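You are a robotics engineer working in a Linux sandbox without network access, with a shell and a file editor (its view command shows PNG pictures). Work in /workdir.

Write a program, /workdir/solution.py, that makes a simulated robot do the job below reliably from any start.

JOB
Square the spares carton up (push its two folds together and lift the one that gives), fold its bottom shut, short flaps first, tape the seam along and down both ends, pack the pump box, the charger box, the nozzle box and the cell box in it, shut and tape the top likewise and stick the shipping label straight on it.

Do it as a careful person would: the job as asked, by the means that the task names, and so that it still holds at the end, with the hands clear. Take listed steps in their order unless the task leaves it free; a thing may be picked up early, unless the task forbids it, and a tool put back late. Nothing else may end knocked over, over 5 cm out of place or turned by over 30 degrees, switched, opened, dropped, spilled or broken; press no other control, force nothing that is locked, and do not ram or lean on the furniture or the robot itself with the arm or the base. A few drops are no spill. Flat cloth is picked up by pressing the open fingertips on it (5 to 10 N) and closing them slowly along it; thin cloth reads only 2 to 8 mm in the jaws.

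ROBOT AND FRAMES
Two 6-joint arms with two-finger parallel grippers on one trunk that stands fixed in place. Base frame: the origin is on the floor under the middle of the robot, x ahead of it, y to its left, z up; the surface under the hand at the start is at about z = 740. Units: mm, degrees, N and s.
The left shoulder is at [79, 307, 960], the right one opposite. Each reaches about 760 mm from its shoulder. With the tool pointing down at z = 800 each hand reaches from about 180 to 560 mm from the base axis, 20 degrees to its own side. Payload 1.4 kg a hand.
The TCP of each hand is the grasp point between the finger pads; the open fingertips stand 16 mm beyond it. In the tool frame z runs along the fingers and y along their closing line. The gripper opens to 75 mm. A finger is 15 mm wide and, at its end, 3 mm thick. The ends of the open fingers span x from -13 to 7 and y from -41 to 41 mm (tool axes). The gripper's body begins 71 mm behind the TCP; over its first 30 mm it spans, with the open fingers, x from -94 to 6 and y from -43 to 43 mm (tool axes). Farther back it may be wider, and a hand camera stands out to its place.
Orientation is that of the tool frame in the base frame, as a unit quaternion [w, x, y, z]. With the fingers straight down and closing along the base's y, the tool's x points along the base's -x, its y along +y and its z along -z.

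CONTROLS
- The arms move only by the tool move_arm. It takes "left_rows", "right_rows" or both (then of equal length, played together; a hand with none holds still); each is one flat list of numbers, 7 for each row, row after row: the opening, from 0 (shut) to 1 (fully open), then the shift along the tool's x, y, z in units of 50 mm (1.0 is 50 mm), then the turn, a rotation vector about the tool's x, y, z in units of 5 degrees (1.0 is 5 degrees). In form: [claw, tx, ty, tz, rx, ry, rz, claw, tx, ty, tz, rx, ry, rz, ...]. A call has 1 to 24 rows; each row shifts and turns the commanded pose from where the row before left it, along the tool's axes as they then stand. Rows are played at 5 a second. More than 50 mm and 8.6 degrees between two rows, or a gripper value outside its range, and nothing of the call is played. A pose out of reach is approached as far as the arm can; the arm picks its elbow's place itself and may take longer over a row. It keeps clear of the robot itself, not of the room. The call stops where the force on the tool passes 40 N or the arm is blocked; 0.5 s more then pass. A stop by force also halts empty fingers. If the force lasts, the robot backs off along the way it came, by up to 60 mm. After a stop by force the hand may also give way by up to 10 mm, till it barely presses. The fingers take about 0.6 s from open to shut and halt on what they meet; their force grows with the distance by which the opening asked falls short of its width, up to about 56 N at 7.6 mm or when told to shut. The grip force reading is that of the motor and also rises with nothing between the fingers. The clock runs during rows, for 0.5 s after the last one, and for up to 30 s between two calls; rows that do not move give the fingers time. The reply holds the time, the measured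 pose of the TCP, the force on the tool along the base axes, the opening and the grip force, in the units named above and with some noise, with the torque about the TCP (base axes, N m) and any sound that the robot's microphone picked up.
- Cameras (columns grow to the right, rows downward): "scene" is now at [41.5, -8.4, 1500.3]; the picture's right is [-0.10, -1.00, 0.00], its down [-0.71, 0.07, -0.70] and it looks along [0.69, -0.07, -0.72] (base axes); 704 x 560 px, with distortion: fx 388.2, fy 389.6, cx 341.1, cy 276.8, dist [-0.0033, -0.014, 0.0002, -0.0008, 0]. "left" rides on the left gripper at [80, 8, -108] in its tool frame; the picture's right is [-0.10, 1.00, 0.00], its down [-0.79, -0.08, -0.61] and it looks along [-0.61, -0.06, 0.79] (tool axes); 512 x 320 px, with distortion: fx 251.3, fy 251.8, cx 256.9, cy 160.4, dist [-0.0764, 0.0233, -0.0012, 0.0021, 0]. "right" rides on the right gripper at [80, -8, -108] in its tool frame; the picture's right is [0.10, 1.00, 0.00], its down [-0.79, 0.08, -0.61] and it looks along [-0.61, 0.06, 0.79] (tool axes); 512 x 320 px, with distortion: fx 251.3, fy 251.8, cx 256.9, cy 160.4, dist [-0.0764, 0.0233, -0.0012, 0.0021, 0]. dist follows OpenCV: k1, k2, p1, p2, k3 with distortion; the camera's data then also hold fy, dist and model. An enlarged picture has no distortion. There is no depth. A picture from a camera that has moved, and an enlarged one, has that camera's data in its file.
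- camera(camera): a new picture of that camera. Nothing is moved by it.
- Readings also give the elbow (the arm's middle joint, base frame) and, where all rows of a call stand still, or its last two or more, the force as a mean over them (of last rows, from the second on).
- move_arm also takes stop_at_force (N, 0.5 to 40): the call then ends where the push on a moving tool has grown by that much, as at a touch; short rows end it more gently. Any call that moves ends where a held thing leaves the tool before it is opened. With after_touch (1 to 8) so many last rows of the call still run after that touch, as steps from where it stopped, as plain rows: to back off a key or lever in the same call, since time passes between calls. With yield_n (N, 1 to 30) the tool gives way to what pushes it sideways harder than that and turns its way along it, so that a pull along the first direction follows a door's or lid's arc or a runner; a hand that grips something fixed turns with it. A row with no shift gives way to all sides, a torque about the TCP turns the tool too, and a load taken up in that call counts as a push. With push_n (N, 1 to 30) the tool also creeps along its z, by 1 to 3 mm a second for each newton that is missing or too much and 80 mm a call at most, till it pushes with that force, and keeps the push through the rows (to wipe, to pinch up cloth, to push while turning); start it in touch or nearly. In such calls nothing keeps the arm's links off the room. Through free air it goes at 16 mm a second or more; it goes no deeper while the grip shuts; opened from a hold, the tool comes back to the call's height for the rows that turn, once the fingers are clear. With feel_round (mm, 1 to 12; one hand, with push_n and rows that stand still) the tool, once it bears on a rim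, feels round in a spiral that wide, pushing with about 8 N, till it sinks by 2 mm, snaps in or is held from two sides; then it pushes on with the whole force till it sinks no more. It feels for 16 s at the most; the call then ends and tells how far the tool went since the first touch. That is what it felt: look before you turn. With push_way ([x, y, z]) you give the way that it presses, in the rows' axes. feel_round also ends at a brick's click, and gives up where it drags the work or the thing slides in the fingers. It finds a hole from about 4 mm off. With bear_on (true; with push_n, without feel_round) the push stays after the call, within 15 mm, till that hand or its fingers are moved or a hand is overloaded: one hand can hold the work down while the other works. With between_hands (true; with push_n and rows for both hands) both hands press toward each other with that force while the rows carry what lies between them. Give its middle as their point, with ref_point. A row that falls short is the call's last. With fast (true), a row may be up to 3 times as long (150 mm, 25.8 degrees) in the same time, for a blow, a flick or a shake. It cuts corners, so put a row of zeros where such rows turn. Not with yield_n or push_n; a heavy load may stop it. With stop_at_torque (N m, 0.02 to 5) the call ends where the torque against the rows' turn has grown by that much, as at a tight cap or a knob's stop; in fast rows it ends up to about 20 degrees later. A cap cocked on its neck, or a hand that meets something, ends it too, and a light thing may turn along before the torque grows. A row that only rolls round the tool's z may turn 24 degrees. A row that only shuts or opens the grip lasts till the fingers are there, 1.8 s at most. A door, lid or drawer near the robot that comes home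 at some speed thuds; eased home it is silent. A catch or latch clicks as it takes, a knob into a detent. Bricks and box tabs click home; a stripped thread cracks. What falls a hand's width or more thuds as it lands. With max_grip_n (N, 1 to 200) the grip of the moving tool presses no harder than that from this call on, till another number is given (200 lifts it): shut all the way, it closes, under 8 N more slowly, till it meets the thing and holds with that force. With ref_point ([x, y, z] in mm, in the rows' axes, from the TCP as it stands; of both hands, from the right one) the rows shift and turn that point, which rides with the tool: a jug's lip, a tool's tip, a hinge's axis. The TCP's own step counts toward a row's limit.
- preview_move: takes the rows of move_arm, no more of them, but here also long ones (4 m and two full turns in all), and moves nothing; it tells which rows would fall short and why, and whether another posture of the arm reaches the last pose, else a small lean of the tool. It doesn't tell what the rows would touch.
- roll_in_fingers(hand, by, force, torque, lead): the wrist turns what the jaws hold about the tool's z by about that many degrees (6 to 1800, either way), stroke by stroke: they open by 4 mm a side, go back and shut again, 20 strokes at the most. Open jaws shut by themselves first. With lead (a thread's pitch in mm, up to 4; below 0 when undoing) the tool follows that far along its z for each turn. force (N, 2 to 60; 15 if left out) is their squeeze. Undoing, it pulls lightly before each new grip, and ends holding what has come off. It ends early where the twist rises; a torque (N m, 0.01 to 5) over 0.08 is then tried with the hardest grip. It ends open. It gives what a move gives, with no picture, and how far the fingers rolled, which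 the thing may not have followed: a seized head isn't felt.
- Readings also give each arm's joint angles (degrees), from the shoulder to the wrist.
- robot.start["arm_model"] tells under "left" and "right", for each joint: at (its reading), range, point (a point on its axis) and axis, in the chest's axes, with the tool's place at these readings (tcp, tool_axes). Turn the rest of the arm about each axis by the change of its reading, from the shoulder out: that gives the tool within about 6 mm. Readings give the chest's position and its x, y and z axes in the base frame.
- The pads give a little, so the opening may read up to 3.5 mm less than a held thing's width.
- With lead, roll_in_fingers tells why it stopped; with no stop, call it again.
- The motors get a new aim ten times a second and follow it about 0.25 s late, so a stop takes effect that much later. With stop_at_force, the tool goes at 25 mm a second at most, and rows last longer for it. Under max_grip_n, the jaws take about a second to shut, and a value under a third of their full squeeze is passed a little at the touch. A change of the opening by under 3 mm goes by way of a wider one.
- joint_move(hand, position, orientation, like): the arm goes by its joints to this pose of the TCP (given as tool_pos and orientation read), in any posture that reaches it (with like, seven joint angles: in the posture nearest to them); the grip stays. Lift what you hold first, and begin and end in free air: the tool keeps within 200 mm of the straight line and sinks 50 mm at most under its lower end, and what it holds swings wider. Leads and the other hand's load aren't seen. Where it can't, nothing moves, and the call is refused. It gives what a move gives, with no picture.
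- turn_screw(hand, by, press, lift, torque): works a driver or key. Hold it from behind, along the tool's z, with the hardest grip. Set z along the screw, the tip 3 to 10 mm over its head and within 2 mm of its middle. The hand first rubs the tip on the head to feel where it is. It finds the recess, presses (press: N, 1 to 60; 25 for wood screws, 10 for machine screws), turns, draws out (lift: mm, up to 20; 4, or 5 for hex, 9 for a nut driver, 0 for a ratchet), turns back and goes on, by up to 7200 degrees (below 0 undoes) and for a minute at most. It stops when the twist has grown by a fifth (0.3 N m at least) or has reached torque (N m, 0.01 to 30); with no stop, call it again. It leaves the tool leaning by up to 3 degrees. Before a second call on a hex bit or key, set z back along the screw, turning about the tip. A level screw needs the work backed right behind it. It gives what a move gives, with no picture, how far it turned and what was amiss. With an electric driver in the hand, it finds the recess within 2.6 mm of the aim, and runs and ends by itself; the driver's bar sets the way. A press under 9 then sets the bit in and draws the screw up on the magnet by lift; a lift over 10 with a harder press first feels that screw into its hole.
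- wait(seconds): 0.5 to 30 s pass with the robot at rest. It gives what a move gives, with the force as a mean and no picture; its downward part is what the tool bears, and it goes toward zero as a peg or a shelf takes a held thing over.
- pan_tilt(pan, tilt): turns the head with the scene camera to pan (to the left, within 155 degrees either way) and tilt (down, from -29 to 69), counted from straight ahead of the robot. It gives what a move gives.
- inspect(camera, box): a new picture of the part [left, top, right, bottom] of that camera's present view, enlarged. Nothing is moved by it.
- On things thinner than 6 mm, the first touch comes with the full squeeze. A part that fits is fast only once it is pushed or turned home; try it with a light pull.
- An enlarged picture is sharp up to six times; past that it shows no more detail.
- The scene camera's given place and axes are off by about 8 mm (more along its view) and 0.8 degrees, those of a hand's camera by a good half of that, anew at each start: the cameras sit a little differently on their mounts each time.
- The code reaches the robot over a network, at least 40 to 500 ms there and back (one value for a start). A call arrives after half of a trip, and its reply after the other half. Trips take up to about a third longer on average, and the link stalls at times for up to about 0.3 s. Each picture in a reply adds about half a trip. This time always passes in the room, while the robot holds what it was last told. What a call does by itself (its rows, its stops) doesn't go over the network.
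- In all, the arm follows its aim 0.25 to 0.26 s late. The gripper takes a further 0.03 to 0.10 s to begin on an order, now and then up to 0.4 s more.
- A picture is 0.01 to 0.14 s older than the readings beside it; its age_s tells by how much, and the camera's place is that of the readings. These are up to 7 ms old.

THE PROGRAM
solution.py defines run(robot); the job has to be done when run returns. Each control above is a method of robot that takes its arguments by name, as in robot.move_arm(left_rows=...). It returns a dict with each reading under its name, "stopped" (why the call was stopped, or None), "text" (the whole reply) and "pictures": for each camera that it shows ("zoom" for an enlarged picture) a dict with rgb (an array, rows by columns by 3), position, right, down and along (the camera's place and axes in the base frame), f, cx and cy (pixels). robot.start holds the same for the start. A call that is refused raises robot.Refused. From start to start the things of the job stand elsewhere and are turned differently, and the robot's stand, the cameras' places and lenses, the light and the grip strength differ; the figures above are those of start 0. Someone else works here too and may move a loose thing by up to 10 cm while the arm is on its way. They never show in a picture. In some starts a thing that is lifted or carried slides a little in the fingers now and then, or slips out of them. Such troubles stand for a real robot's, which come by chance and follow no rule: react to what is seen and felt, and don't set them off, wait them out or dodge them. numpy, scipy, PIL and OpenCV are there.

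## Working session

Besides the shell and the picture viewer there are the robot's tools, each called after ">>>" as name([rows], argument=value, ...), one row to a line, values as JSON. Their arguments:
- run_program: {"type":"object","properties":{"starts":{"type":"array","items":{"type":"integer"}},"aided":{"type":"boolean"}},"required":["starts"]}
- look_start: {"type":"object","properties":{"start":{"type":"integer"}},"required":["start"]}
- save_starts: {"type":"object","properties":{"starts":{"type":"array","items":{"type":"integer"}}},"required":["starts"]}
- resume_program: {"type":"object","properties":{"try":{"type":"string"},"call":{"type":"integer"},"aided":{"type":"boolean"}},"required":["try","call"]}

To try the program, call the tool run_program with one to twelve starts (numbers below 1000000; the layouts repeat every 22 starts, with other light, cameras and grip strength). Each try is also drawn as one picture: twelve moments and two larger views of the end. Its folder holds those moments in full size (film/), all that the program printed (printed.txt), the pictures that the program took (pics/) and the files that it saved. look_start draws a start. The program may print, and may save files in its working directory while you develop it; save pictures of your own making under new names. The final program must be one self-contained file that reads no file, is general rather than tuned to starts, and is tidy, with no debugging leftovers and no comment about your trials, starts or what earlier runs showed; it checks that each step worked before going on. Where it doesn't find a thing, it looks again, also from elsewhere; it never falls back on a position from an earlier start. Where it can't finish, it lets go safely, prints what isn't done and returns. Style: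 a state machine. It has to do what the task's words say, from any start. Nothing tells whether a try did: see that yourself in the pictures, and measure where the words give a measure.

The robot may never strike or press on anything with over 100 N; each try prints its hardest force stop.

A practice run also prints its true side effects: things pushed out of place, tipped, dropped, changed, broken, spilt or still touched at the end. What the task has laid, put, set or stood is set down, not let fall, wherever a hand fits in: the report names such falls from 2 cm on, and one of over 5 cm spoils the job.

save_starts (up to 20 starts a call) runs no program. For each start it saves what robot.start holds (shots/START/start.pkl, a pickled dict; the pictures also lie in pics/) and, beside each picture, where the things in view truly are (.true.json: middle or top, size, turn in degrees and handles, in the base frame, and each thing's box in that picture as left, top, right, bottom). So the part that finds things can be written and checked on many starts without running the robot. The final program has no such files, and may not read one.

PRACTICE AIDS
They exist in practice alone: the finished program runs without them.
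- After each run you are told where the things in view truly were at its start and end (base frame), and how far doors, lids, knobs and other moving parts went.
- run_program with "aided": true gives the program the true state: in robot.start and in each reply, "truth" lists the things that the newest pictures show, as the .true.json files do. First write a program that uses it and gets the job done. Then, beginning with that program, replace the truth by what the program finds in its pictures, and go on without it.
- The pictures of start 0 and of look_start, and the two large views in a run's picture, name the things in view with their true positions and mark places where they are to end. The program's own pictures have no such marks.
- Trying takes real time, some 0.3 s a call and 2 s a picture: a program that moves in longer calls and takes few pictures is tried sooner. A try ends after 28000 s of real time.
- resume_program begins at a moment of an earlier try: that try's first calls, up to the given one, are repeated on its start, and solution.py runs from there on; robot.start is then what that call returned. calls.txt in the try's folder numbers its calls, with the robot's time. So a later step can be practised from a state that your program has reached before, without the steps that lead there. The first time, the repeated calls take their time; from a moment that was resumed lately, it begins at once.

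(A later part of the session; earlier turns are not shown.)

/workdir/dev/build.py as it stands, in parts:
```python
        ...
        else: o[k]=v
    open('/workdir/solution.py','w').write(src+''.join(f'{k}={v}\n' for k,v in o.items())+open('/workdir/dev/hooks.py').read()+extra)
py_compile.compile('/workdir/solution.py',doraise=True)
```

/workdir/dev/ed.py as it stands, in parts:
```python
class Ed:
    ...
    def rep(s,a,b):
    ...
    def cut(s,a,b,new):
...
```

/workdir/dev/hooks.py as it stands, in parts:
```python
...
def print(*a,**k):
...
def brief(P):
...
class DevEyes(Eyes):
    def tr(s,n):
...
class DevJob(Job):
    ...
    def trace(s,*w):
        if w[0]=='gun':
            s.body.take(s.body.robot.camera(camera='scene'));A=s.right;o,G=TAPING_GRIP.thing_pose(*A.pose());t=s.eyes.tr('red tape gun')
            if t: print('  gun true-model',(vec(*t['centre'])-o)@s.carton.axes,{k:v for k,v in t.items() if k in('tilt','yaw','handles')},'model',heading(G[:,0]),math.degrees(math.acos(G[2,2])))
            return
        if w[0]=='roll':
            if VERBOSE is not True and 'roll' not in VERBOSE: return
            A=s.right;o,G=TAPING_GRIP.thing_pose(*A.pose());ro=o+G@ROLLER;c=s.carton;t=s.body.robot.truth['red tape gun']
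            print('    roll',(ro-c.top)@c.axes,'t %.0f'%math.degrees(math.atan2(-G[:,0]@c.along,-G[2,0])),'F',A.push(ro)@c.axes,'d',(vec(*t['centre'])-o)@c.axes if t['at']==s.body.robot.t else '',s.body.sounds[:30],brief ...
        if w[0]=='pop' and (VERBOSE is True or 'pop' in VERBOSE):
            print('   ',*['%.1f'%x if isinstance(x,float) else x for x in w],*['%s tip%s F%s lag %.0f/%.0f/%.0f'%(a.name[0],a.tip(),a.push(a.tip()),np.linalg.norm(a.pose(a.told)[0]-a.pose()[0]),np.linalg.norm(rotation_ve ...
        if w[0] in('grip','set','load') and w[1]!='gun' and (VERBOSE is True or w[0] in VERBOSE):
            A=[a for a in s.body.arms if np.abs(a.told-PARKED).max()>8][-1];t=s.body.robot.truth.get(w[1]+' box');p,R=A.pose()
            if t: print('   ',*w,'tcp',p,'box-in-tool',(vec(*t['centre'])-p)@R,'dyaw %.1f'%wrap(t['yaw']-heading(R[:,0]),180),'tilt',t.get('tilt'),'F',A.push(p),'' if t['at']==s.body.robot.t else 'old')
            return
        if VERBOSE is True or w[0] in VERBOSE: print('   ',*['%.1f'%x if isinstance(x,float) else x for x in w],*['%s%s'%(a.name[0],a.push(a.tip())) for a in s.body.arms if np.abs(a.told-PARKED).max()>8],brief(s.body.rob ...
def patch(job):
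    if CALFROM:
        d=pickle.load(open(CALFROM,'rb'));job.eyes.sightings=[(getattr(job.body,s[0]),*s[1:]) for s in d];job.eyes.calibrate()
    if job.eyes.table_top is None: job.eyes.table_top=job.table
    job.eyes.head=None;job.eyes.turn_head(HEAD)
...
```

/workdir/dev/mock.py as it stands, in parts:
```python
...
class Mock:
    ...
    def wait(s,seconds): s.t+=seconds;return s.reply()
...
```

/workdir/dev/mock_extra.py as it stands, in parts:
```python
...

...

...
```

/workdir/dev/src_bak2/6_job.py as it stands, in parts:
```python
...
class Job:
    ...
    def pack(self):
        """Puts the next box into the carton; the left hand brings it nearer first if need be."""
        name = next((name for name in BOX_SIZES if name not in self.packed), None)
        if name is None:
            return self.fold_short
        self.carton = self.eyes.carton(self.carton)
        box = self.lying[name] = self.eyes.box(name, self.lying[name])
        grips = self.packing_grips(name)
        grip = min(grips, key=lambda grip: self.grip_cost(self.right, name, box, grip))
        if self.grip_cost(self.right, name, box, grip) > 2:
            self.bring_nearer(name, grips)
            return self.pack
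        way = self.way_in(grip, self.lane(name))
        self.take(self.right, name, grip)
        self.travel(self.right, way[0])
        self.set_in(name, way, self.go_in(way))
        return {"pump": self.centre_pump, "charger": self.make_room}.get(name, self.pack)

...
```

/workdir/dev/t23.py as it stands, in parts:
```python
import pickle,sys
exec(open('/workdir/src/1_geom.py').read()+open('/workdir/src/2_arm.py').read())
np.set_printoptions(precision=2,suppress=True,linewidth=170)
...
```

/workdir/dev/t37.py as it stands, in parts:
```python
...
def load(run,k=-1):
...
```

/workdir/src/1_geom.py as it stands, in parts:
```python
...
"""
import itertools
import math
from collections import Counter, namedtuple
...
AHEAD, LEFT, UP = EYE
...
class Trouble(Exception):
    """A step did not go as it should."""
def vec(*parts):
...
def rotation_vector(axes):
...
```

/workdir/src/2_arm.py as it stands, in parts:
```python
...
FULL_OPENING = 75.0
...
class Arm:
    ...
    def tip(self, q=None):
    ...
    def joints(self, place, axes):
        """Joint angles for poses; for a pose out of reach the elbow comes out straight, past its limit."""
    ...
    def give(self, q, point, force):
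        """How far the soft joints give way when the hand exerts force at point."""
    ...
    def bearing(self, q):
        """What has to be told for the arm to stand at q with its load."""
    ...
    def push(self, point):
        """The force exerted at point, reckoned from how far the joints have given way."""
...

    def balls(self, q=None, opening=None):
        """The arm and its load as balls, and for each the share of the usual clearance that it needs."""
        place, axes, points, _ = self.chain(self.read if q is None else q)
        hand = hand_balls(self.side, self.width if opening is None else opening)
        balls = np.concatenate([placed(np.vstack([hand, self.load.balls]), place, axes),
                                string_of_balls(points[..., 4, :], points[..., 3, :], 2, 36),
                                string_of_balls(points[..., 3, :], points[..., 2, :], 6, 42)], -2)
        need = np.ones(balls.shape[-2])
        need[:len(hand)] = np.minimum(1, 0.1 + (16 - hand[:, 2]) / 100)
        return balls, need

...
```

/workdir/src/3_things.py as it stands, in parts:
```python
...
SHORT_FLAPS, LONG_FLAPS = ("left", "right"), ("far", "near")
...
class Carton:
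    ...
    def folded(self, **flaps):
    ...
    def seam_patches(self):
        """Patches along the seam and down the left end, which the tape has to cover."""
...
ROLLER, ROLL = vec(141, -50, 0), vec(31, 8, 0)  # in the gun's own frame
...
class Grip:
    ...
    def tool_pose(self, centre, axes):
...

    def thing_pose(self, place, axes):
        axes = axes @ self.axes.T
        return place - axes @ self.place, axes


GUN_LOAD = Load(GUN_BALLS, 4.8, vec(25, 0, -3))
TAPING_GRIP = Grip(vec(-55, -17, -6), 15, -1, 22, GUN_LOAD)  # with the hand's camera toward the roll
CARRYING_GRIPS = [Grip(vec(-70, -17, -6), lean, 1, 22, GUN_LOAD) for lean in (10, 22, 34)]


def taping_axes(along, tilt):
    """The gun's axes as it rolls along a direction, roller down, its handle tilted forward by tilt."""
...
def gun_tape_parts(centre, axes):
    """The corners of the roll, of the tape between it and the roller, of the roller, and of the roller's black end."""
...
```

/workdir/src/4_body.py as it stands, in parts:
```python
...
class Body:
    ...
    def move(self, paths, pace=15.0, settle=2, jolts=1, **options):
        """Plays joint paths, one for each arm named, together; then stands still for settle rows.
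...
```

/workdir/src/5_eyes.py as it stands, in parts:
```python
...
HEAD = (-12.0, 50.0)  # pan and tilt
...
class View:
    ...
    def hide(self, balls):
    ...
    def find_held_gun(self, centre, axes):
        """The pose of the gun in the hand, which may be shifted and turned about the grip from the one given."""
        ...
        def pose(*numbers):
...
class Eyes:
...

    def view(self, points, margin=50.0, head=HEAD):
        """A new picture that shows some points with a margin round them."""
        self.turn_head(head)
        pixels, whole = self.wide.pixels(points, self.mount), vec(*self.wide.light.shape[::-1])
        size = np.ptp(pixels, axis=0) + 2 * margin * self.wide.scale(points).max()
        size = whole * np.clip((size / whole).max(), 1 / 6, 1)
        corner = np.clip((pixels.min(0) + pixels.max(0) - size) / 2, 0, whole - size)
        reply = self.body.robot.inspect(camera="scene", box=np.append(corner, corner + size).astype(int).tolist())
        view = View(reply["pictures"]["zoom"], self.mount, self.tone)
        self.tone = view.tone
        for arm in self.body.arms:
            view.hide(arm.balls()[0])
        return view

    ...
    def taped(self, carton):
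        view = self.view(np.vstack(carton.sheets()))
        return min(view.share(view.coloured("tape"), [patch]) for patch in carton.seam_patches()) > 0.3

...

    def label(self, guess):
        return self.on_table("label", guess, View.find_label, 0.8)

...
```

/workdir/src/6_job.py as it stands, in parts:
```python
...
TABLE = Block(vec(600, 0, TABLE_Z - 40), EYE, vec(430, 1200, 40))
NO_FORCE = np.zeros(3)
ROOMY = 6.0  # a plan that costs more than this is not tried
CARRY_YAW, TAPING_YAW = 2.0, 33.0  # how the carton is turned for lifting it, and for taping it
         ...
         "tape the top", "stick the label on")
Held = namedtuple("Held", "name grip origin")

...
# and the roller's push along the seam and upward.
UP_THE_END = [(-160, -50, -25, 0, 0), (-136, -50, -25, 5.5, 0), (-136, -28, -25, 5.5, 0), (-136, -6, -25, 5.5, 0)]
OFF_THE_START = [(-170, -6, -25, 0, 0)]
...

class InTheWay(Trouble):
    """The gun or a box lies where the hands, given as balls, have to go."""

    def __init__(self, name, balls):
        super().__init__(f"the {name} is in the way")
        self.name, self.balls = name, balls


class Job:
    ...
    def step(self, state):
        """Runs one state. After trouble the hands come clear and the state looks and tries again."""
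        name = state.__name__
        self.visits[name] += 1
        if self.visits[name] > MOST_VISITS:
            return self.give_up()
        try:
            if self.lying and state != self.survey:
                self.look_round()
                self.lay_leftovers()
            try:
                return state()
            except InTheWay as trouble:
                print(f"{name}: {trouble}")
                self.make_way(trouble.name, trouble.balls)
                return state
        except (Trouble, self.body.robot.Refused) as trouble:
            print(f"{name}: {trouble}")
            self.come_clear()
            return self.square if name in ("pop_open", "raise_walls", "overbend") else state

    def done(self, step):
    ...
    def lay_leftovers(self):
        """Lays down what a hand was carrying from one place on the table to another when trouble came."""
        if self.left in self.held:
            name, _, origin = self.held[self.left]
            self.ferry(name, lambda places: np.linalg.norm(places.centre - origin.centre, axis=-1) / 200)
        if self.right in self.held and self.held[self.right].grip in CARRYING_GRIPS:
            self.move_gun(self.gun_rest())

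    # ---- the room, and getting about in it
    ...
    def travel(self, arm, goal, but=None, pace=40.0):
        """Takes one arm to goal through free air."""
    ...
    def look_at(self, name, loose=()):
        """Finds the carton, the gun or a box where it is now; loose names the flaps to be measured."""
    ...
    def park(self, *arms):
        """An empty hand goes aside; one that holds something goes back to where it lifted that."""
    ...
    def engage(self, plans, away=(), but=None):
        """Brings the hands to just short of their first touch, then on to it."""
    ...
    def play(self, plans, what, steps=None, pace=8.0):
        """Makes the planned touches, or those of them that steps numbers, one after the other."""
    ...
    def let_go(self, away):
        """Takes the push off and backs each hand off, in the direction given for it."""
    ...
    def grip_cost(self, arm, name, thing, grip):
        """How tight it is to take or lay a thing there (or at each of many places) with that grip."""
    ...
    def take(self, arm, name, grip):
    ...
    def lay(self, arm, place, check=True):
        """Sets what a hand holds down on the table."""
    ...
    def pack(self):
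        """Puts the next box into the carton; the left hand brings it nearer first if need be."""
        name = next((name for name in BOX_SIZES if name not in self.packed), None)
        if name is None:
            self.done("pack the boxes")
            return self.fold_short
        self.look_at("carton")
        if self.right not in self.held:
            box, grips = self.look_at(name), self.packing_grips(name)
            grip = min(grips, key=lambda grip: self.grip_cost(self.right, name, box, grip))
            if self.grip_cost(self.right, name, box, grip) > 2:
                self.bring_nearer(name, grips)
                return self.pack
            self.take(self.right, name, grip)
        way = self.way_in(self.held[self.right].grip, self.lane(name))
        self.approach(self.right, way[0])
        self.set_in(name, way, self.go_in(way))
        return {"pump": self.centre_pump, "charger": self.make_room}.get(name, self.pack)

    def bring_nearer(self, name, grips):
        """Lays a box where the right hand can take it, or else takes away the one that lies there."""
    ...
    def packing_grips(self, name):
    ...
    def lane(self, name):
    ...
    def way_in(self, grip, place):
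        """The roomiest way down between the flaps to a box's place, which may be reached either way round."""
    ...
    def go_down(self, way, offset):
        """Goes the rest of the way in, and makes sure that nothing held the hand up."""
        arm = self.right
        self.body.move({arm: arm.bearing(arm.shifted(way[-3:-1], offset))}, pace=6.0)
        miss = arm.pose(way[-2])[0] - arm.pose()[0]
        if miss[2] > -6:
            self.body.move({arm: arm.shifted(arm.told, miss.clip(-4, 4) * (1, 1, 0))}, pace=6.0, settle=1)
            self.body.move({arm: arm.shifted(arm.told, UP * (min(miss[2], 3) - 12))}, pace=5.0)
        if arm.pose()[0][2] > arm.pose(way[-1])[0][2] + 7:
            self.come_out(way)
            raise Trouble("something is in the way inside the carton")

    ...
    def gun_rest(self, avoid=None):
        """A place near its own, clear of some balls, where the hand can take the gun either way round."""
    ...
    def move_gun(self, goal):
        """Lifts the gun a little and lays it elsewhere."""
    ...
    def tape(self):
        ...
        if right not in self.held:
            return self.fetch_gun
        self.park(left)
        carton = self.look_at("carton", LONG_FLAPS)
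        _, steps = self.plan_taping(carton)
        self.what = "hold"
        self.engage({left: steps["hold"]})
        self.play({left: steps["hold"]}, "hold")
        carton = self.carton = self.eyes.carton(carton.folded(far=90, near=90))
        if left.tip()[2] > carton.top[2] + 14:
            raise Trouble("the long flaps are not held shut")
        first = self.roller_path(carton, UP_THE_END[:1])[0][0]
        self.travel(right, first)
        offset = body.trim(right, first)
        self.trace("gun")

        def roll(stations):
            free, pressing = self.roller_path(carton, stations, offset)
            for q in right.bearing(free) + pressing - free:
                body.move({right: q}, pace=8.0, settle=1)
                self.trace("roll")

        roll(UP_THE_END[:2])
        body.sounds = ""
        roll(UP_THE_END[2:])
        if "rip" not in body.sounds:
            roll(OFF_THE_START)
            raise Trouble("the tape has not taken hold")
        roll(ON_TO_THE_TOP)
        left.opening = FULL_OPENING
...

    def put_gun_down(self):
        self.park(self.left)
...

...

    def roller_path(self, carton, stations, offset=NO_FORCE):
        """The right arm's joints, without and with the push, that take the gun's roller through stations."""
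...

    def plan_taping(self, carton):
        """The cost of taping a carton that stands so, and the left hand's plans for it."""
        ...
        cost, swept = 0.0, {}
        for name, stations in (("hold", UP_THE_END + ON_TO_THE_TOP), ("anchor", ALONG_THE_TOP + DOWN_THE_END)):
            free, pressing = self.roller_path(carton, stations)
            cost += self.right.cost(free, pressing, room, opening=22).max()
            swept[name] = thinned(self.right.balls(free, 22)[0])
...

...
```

View /tmp/m.png

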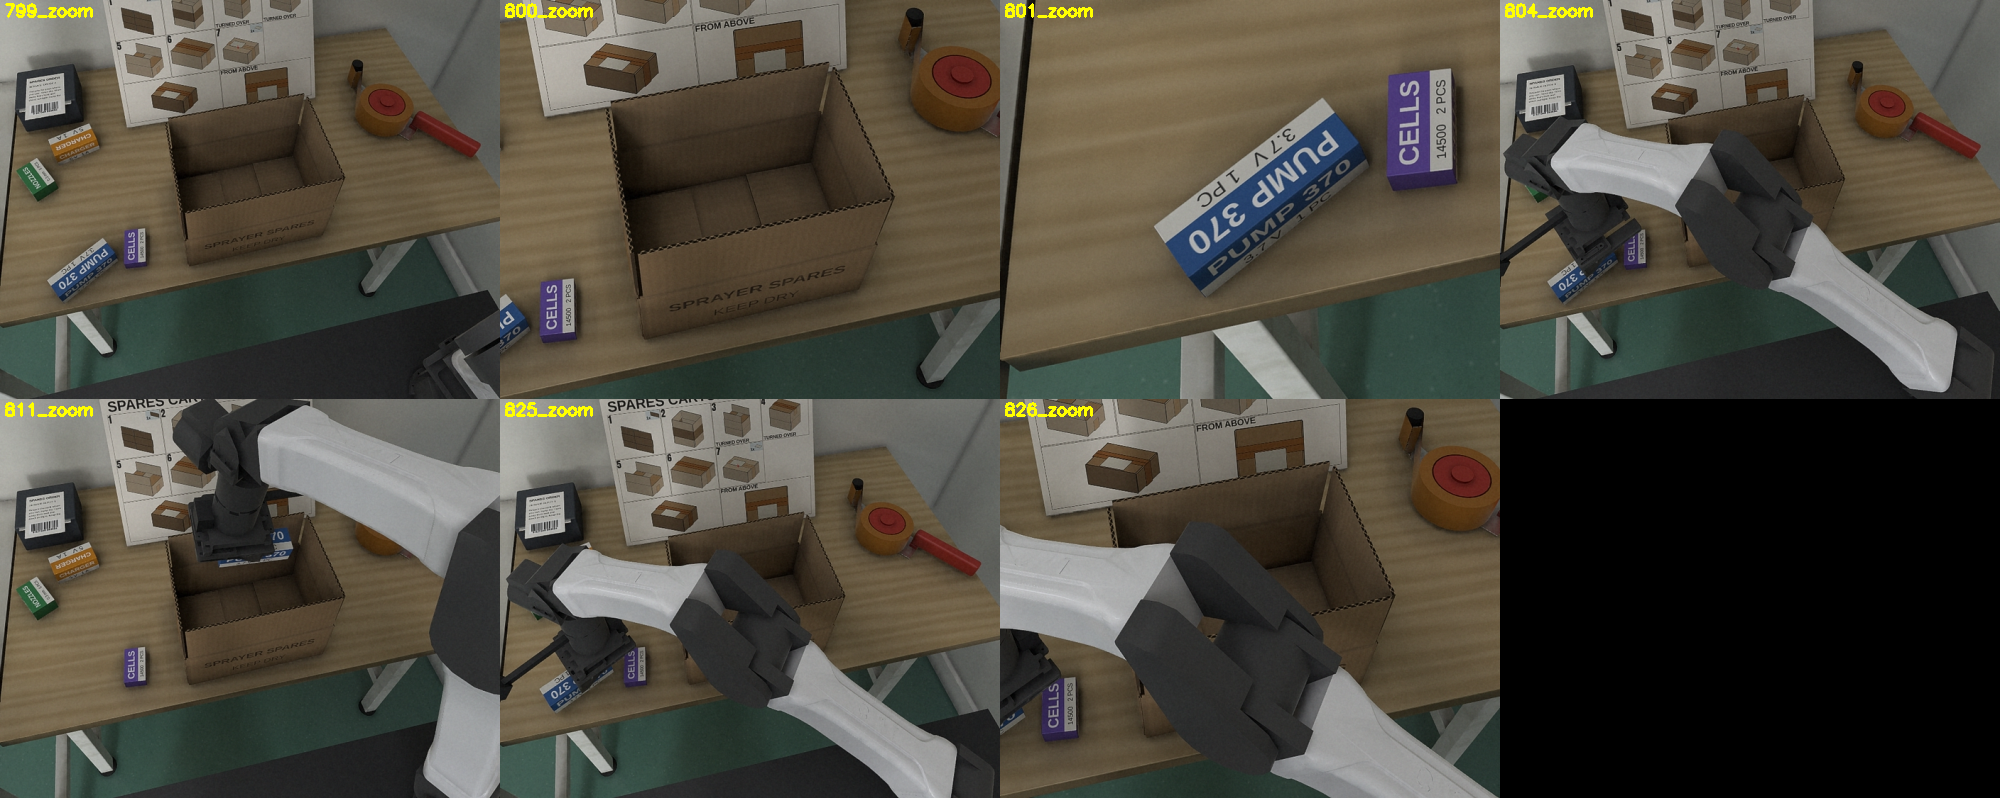

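```bash
cd /workdir; export OMP_NUM_THREADS=1 OPENBLAS_NUM_THREADS=1; python3 - <<'E'
import sys;sys.path.insert(0,'dev')
from ed import Ed
e=Ed('src/1_geom.py');e.rep("import itertools\n","import copy\nimport itertools\n")
e=Ed('src/2_arm.py')
e.rep('''    def balls(self, q=None, opening=None):''','''    def balls(self, q=None, opening=None, loaded=True):''')
e.rep("np.vstack([hand, self.load.balls])","np.vstack([hand, self.load.balls]) if loaded else hand")
e=Ed('src/3_things.py')
e.rep('''    def thing_pose(self, place, axes):
        axes = axes @ self.axes.T
        return place - axes @ self.place, axes
''','''    def thing_pose(self, place, axes):
        axes = axes @ self.axes.T
        return place - axes @ self.place, axes

    def as_found(self, tool_pose, thing_pose):
        grip, (centre, axes) = copy.copy(self), thing_pose
        grip.place, grip.axes = (tool_pose[0] - centre) @ axes, axes.T @ tool_pose[1]
        return grip
''')
e=Ed('src/5_eyes.py')
e.rep('''    def view(self, points, margin=50.0, head=HEAD):
        """A new picture that shows some points with a margin round them."""''','''    def view(self, points, margin=50.0, head=HEAD, hide_loads=True):
        """A new picture that shows some points with a margin round them."""''')
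e.rep("view.hide(arm.balls()[0])","view.hide(arm.balls(loaded=hide_loads)[0])")
e.rep('''    def label(self, guess):''','''    def grip_on_gun(self, arm):
        """How the gun really sits in the hand."""
        self.body.wait(0.5)
        guess = TAPING_GRIP.thing_pose(*arm.pose())
        found, sure = self.view(np.vstack(gun_tape_parts(*guess)), 45, hide_loads=False).find_held_gun(*guess)
        if sure < 0.5 or np.linalg.norm(found[0] - guess[0] + (found[1] - guess[1]) @ ROLLER) > 40:
            raise Trouble("the gun has slid in the hand")
        return TAPING_GRIP.as_found(arm.pose(), found)

    def label(self, guess):''')
e.rep("for patch in carton.seam_patches()) > 0.3","for patch in carton.seam_patches()) > 0.5")
e=Ed('src/6_job.py')
e.cut("UP_THE_END = [","class InTheWay",'''IN_SIGHT = [(-160, 80, 10, 0, 0)]
AT_THE_START = [(-160, -50, -25, 0, 0)]
UP_THE_END = [(-132, up, -25, 5.2, 0) for up in (-50, -50, -28, -7)]
ON_TO_THE_TOP = [(-140, -6, -25, 0, 0), (-140, 21, -22, 0, 0), (-108, 23, -8, 0, 0), (-108, 11, 0, 0, -5),
                 (-108, 11, 0, 0, -7.5), (-80, 11, 0, 0, -7.5), (-50, 11, 0, 0, -7.5)]
ALONG_THE_TOP = [(-15, 11, 0, 0, -7.5), (20, 11, 5, 0, -7.5), (55, 11, 15, 0, -7.5), (85, 11, 29, 0, -7.5),
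                 (107, 11, 42, 0, -7)]
OVER_THE_END = [(110, 17, 45, 0, 0), (143, 15, 50, 0, 0), (144, -13, 53, 0, 0)]
DOWN_THE_END = [(132, up, 53, -5.2, 0) for up in (-13, -13, -32, -50)]
CUTTING = [(133, -50, 45, -4, 0), (135, -50, 35, -3, 0), (138, -50, 25, -2, 0)]
OFF_THE_END = [(150, -44, 30, 0, 0), (170, 0, 30, 0, 0), (160, 60, 20, 0, 0)]


class Roller:
    """Takes the gun's roller over a carton, and learns on the way where that really is."""

    def __init__(self, body, carton, grip=TAPING_GRIP):
        self.body, self.arm, self.carton, self.grip = body, body.right, carton, grip
        self.shift = np.zeros(3)  # from where the carton is seen to where it is felt, in its own axes
        self.aim_off = np.zeros(3)  # what makes up for the arm's sag and friction

    def path(self, stations):
        """The arm's joints for some stations, without and with the push."""
        arm, carton, free, pressing = self.arm, self.carton, [], []
        for along, up, tilt, *push in stations:
            axes = taping_axes(carton.along, tilt)
            roller = carton.top + carton.axes @ (vec(0, along, up) + self.shift + self.aim_off)
            free.append(arm.joints(*self.grip.tool_pose(roller - axes @ ROLLER, axes)))
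            pressing.append(free[-1] + arm.give(free[-1], roller, carton.axes @ vec(0, *push)))
        return np.array(free), np.array(pressing)

    def go(self, stations):
        """Goes through stations; tells whether tape was heard being laid."""
        self.body.sounds = ""
        for station in stations:
            free, pressing = self.path([station])
            self.body.move({self.arm: self.arm.bearing(free) + pressing - free}, pace=8.0, settle=1)
            centre, axes = self.grip.thing_pose(*self.arm.pose())
            miss = (centre + axes @ ROLLER - self.carton.top) @ self.carton.axes - vec(0, *station[:2]) - self.shift
            pushing = np.sign(vec(0, *station[3:]))
            self.shift += 0.8 * miss * np.abs(pushing)
            self.aim_off -= 0.6 * miss.clip(-12, 12) * (pushing == 0)
            self.trace(station)
            if self.shift @ pushing > 20:
                raise Trouble("the roller finds nothing to press on")
        return "rip" in self.body.sounds

    def trace(self, station):
        pass


''')
e.cut("        self.park(left)\n        carton = self.look_at(\"carton\", LONG_FLAPS)\n        _, steps","    def put_gun_down",'''        self.park(left)
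        carton = self.look_at("carton", LONG_FLAPS)
        _, steps = self.plan_taping(carton)
        self.travel(right, Roller(body, carton).path(IN_SIGHT)[0][0])
        grip = self.eyes.grip_on_gun(right)
        self.trace("gun", grip)
        self.what = "hold"
        self.engage({left: steps["hold"]})
        self.play({left: steps["hold"]}, "hold")
        carton = self.carton = self.eyes.carton(carton.folded(far=90, near=90))
        if left.tip()[2] > carton.top[2] + 14:
            raise Trouble("the long flaps are not held shut")
        roller = Roller(body, carton, grip)
        self.travel(right, roller.path(AT_THE_START)[0][0])
        roller.go(AT_THE_START * 2)
        if not roller.go(UP_THE_END):
            raise Trouble("the tape has not taken hold")
        roller.go(ON_TO_THE_TOP)
        left.opening = FULL_OPENING
        self.let_go({left: UP})
        self.engage({left: steps["anchor"]})
        self.play({left: steps["anchor"]}, "anchor")
        roller.go(ALONG_THE_TOP + OVER_THE_END + DOWN_THE_END + CUTTING + OFF_THE_END)
        self.let_go({left: UP})
        return self.put_gun_down

''')
e.cut("    def roller_path(","    def plan_taping","")
e.rep('''        for name, stations in (("hold", UP_THE_END + ON_TO_THE_TOP), ("anchor", ALONG_THE_TOP + DOWN_THE_END)):
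            free, pressing = self.roller_path(carton, stations)
''','''        for name, stations in (("hold", IN_SIGHT + AT_THE_START + UP_THE_END + ON_TO_THE_TOP),
                               ("anchor", ALONG_THE_TOP + OVER_THE_END + DOWN_THE_END + CUTTING)):
            free, pressing = Roller(self.body, carton).path(stations)
''')
e.rep("NO_FORCE = np.zeros(3)\n","")
e.rep('''            return self.square if name in ("pop_open", "raise_walls", "overbend") else state
''','''            return getattr(self, AFTER_TROUBLE.get(name, name))
''')
e.rep('''Held = namedtuple''','''AFTER_TROUBLE = {"pop_open": "square", "raise_walls": "square", "overbend": "square", "tape": "put_gun_down"}
Held = namedtuple''')
e.rep('''        if self.right in self.held and self.held[self.right].grip in CARRYING_GRIPS:
            self.move_gun(self.gun_rest())
''','''        if self.right in self.held and self.held[self.right].name != "gun":
            self.lay(self.right, self.held[self.right].origin)
            self.park()
        if self.right in self.held and self.held[self.right].grip in CARRYING_GRIPS:
            self.move_gun(self.gun_rest())
''')
e.rep('''"""Lays down what a hand was carrying from one place on the table to another when trouble came."""''','''"""Lays down what a hand was carrying when trouble came."""''')
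e.cut('''        if self.right not in self.held:
            box, grips = self.look_at(name)''','''        way = self.way_in(self.held''','''        box, grips = self.look_at(name), self.packing_grips(name)
        grip = min(grips, key=lambda grip: self.grip_cost(self.right, name, box, grip))
        if self.grip_cost(self.right, name, box, grip) > 2:
            self.bring_nearer(name, grips)
            return self.pack
        self.take(self.right, name, grip)
''')
e.rep("way = self.way_in(self.held[self.right].grip, self.lane(name))","way = self.way_in(grip, self.lane(name))")
e.rep('''        miss = arm.pose(way[-2])[0] - arm.pose()[0]
''','''        miss = arm.pose(way[-2])[0] - arm.pose()[0]
        self.trace("down", str(offset), str(miss))
''')
e.rep('''        if arm.pose()[0][2] > arm.pose(way[-1])[0][2] + 7:''','''        self.trace("down", str(arm.pose()[0] - arm.pose(way[-1])[0]))
        if arm.pose()[0][2] > arm.pose(way[-1])[0][2] + 7:''')
e=Ed('dev/hooks.py')
e.cut("        if w[0]=='gun':","        if w[0]=='pop'",'''        if w[0]=='gun':
            A=s.right;o,G=TAPING_GRIP.thing_pose(*A.pose());c,R=w[1].thing_pose(*A.pose());t=s.eyes.tr('red tape gun');ax=s.carton.axes
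            print('  gun seen-model roller',(c+R@ROLLER-o-G@ROLLER)@ax,'rot',rotation_vector(R@G.T)@ax,'true-seen',t and (t['centre']-c)@ax)
            return
''')
e.rep("def patch(job):",'''def roll_trace(s,st):
    A=s.arm;o,G=s.grip.thing_pose(*A.pose());ro=o+G@ROLLER;c=s.carton;r=lambda v:' '.join('%.0f'%x for x in v)
    print('    roll',r(st),'|',r((ro-c.top)@c.axes),'| F',A.push(ro)@c.axes,'sh',r(s.shift),'| ao',r(s.aim_off),s.body.robot.last.get('heard') or '',brief(s.body.robot)[:26])
Roller.trace=roll_trace
def patch(job):''')
E
grep -n "roller_path\|NO_FORCE" src/* dev/mock*.py; sed -n 1,60p dev/mock.py | cut -c1-200
```

```text
"""kinematic mock: python3 mock.py layouts... ; uses ../solution.py (dev build)"""
import sys,json,pickle,os,time,io,contextlib
os.chdir('/tmp');exec(compile(open('/workdir/solution.py').read(),'solution.py','exec'))
def layout(s):
    d={}
    for cam in ('left','right','scene'):
        T=json.load(open(f'/workdir/shots/{s}/pics/000_{cam}.true.json'));T=T['things'] if isinstance(T,dict) else T
        d.update({t['name']:t for t in T})
    f=f'/workdir/runs/039_start{s+22}/log.pkl'
    if os.path.exists(f): d.update(pickle.load(open(f,'rb'))['truth'])
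    tb=true_carton(type('P',(),dict(truth={k:dict(v,at=0) for k,v in d.items()}))(),Tube(0,0,0,0))
    sh=d.get('folded teal t-shirt',dict(centre=[257,446]))['centre'];sx=round((sh[0]-7)/50)*50+7;sy=round((sh[1]+4)/50)*50-4
    d.setdefault('carton leaflet',dict(name='carton leaflet',centre=[sx+382,sy-631,873],yaw=-90))
    d.setdefault('red tape gun',dict(name='red tape gun',centre=[tb.foot[0]+69+(60 if s==8 else 0),tb.foot[1]-406,769],yaw=10))
    return d,tb
class Mock:
    class Refused(Exception): pass
    def __init__(s,lay):
        s.A={n:Arm(n) for n in('left','right')};st=pickle.load(open(f'/workdir/shots/{lay}/start.pkl','rb'))
        s.q={n:np.delete(np.array(st[n+'_joint angles']),2) for n in s.A};s.w={n:75. for n in s.A};s.t=0;s.held={n:False for n in s.A};s.truth,s.tube=layout(lay);s.start=s.reply();s.start['truth']=lis
    def reply(s):
        r=dict(t=round(s.t,1),stopped=None,text='',heard='rip')
        for n in s.A: r[n+'_joint angles']=np.insert(s.q[n],2,0).tolist();r[n+'_grip_width']=s.w[n]
        return r
    def move_arm(s,**k):
        for n,A in s.A.items():
            if n+'_rows' in k:
                p,R=A.pose(s.q[n]);rows=np.reshape(k[n+'_rows'],(-1,7));assert len(rows)<=24
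                for r in rows:
                    assert np.linalg.norm(r[1:4])<=1 and np.linalg.norm(r[4:])*5<=8.6 and 0<=r[0]<=1,r
                    p=p+R@r[1:4]*50;R=R@rotation_of(r[4:]*5)
                s.q[n]=A.joints(p,R);s.w[n]=r[0]*75 if r[0] else (s.w[n]-26 if 'max_grip_n' in k else s.w[n] if s.held[n] else 0);s.held[n]=not r[0] and(s.held[n] or 'max_grip_n' in k)
                if 'max_grip_n' in k and not r[0]: pass
        s.t+=len(rows)*.2+.7;return s.reply()
    def wait(s,seconds): s.t+=seconds;return s.reply()
    def __getattr__(s,k): return lambda **kw:s.reply()
class MockEyes:
    def __init__(s,body):
        s.body=body;s.T=body.robot.r.truth;s.sightings=[];s.wide=type('W',(),dict(place=vec(41,-8,1500)))
    def xy(s,n,d=0): return (*s.T[n]['centre'][:2],s.T[n]['yaw']+d)
    def table(s):
        x,y,yaw=s.xy('carton leaflet',90);x-=100;return (x,y,yaw),np.array([[x-345,y-460],[x,y+455]])
    def label(s,g): return label_block(*s.xy('shipping label',90))
    def carton(s,g,loose=()): return g
    def tube(s,g): return g or s.body.robot.r.tube
    def missing(s,things): return []
    def taped(s,c): return True
    def still_there(s,c): return False
    def box(s,n,g,but=()): return g or box_block(n,*s.xy(n+' box'))
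    def stuck_label(s,c): return Block(c.top+c.across*LABEL_ASIDE,yawed(c.yaw-90),vec(57,38,0))
    def packed_box(s,n,g,c): return g
    def gun(s,g): return g or Gun(*s.xy('red tape gun'))
    def sight(s,arm,on=False): s.sightings.append((on,));return True
    def calibrate(s): return 30
if os.path.exists('/workdir/dev/mock_extra.py'): exec(open('/workdir/dev/mock_extra.py').read())
def go(lay):
    P=Proxy(Mock(lay));job=DevJob(P);job.eyes=MockEyes(job.body);state=job.start;job.sink=lambda *a:True;out=[];t0=time.time();job.trace=lambda *a:None;job.mock=True
    job.note=(lambda w,p:(max(x.cost for x in p.values())>1.6 or w in('drag',os.environ.get('W'))) and out.append('%s:%s'%(w,'/'.join('%.1f'%min(x.cost,99) for x in sorted(p.items(),key=lambda i:i[0].
    globals()['print']=builtins.print
    if len(LAYS)>1: globals()['print']=lambda *a,**k:out.append('<'+' '.join(map(str,a)).replace(' is in the way','').replace('the ','')+'>')
```

```bash
cd /workdir; export OMP_NUM_THREADS=1 OPENBLAS_NUM_THREADS=1; sed -i 's/    def taped(s,c): return True/    def taped(s,c): return True\n    def grip_on_gun(s,a): return TAPING_GRIP/' dev/mock.py; cat >> dev/mock_extra.py <<'E'

def _go(s,st):
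    for x in st: s.body.move({s.arm:s.path([x])[0]},pace=8.0,settle=1)
    return True
Roller.go=_go
E
python3 dev/build.py VERBOSE=1 RECOVER=3 && (timeout 500 python3 dev/mock.py 6 6 | tail -3 & timeout 500 python3 dev/mock.py 2 10 | tail -3; wait)
```

```text
2 [ 420. -250.] 1792s 686calls 46cpu pop:13.1/2.6 <pop_open: charger> pop:0.2/2.6 <raise_walls: pump> <The job is done.>
10 [ 420. -150.] 1693s 653calls 64cpu pop:0.4/6.3 <pop_open: gun> pop:0.4/2.0 ferry:5.3 <The job is done.>
6 [ 439. -150.] 1733s 667calls 65cpu drag:0.1 <The job is done.>
6 [ 439. -150.] 1733s 667calls 66cpu drag:0.1 <The job is done.>
```

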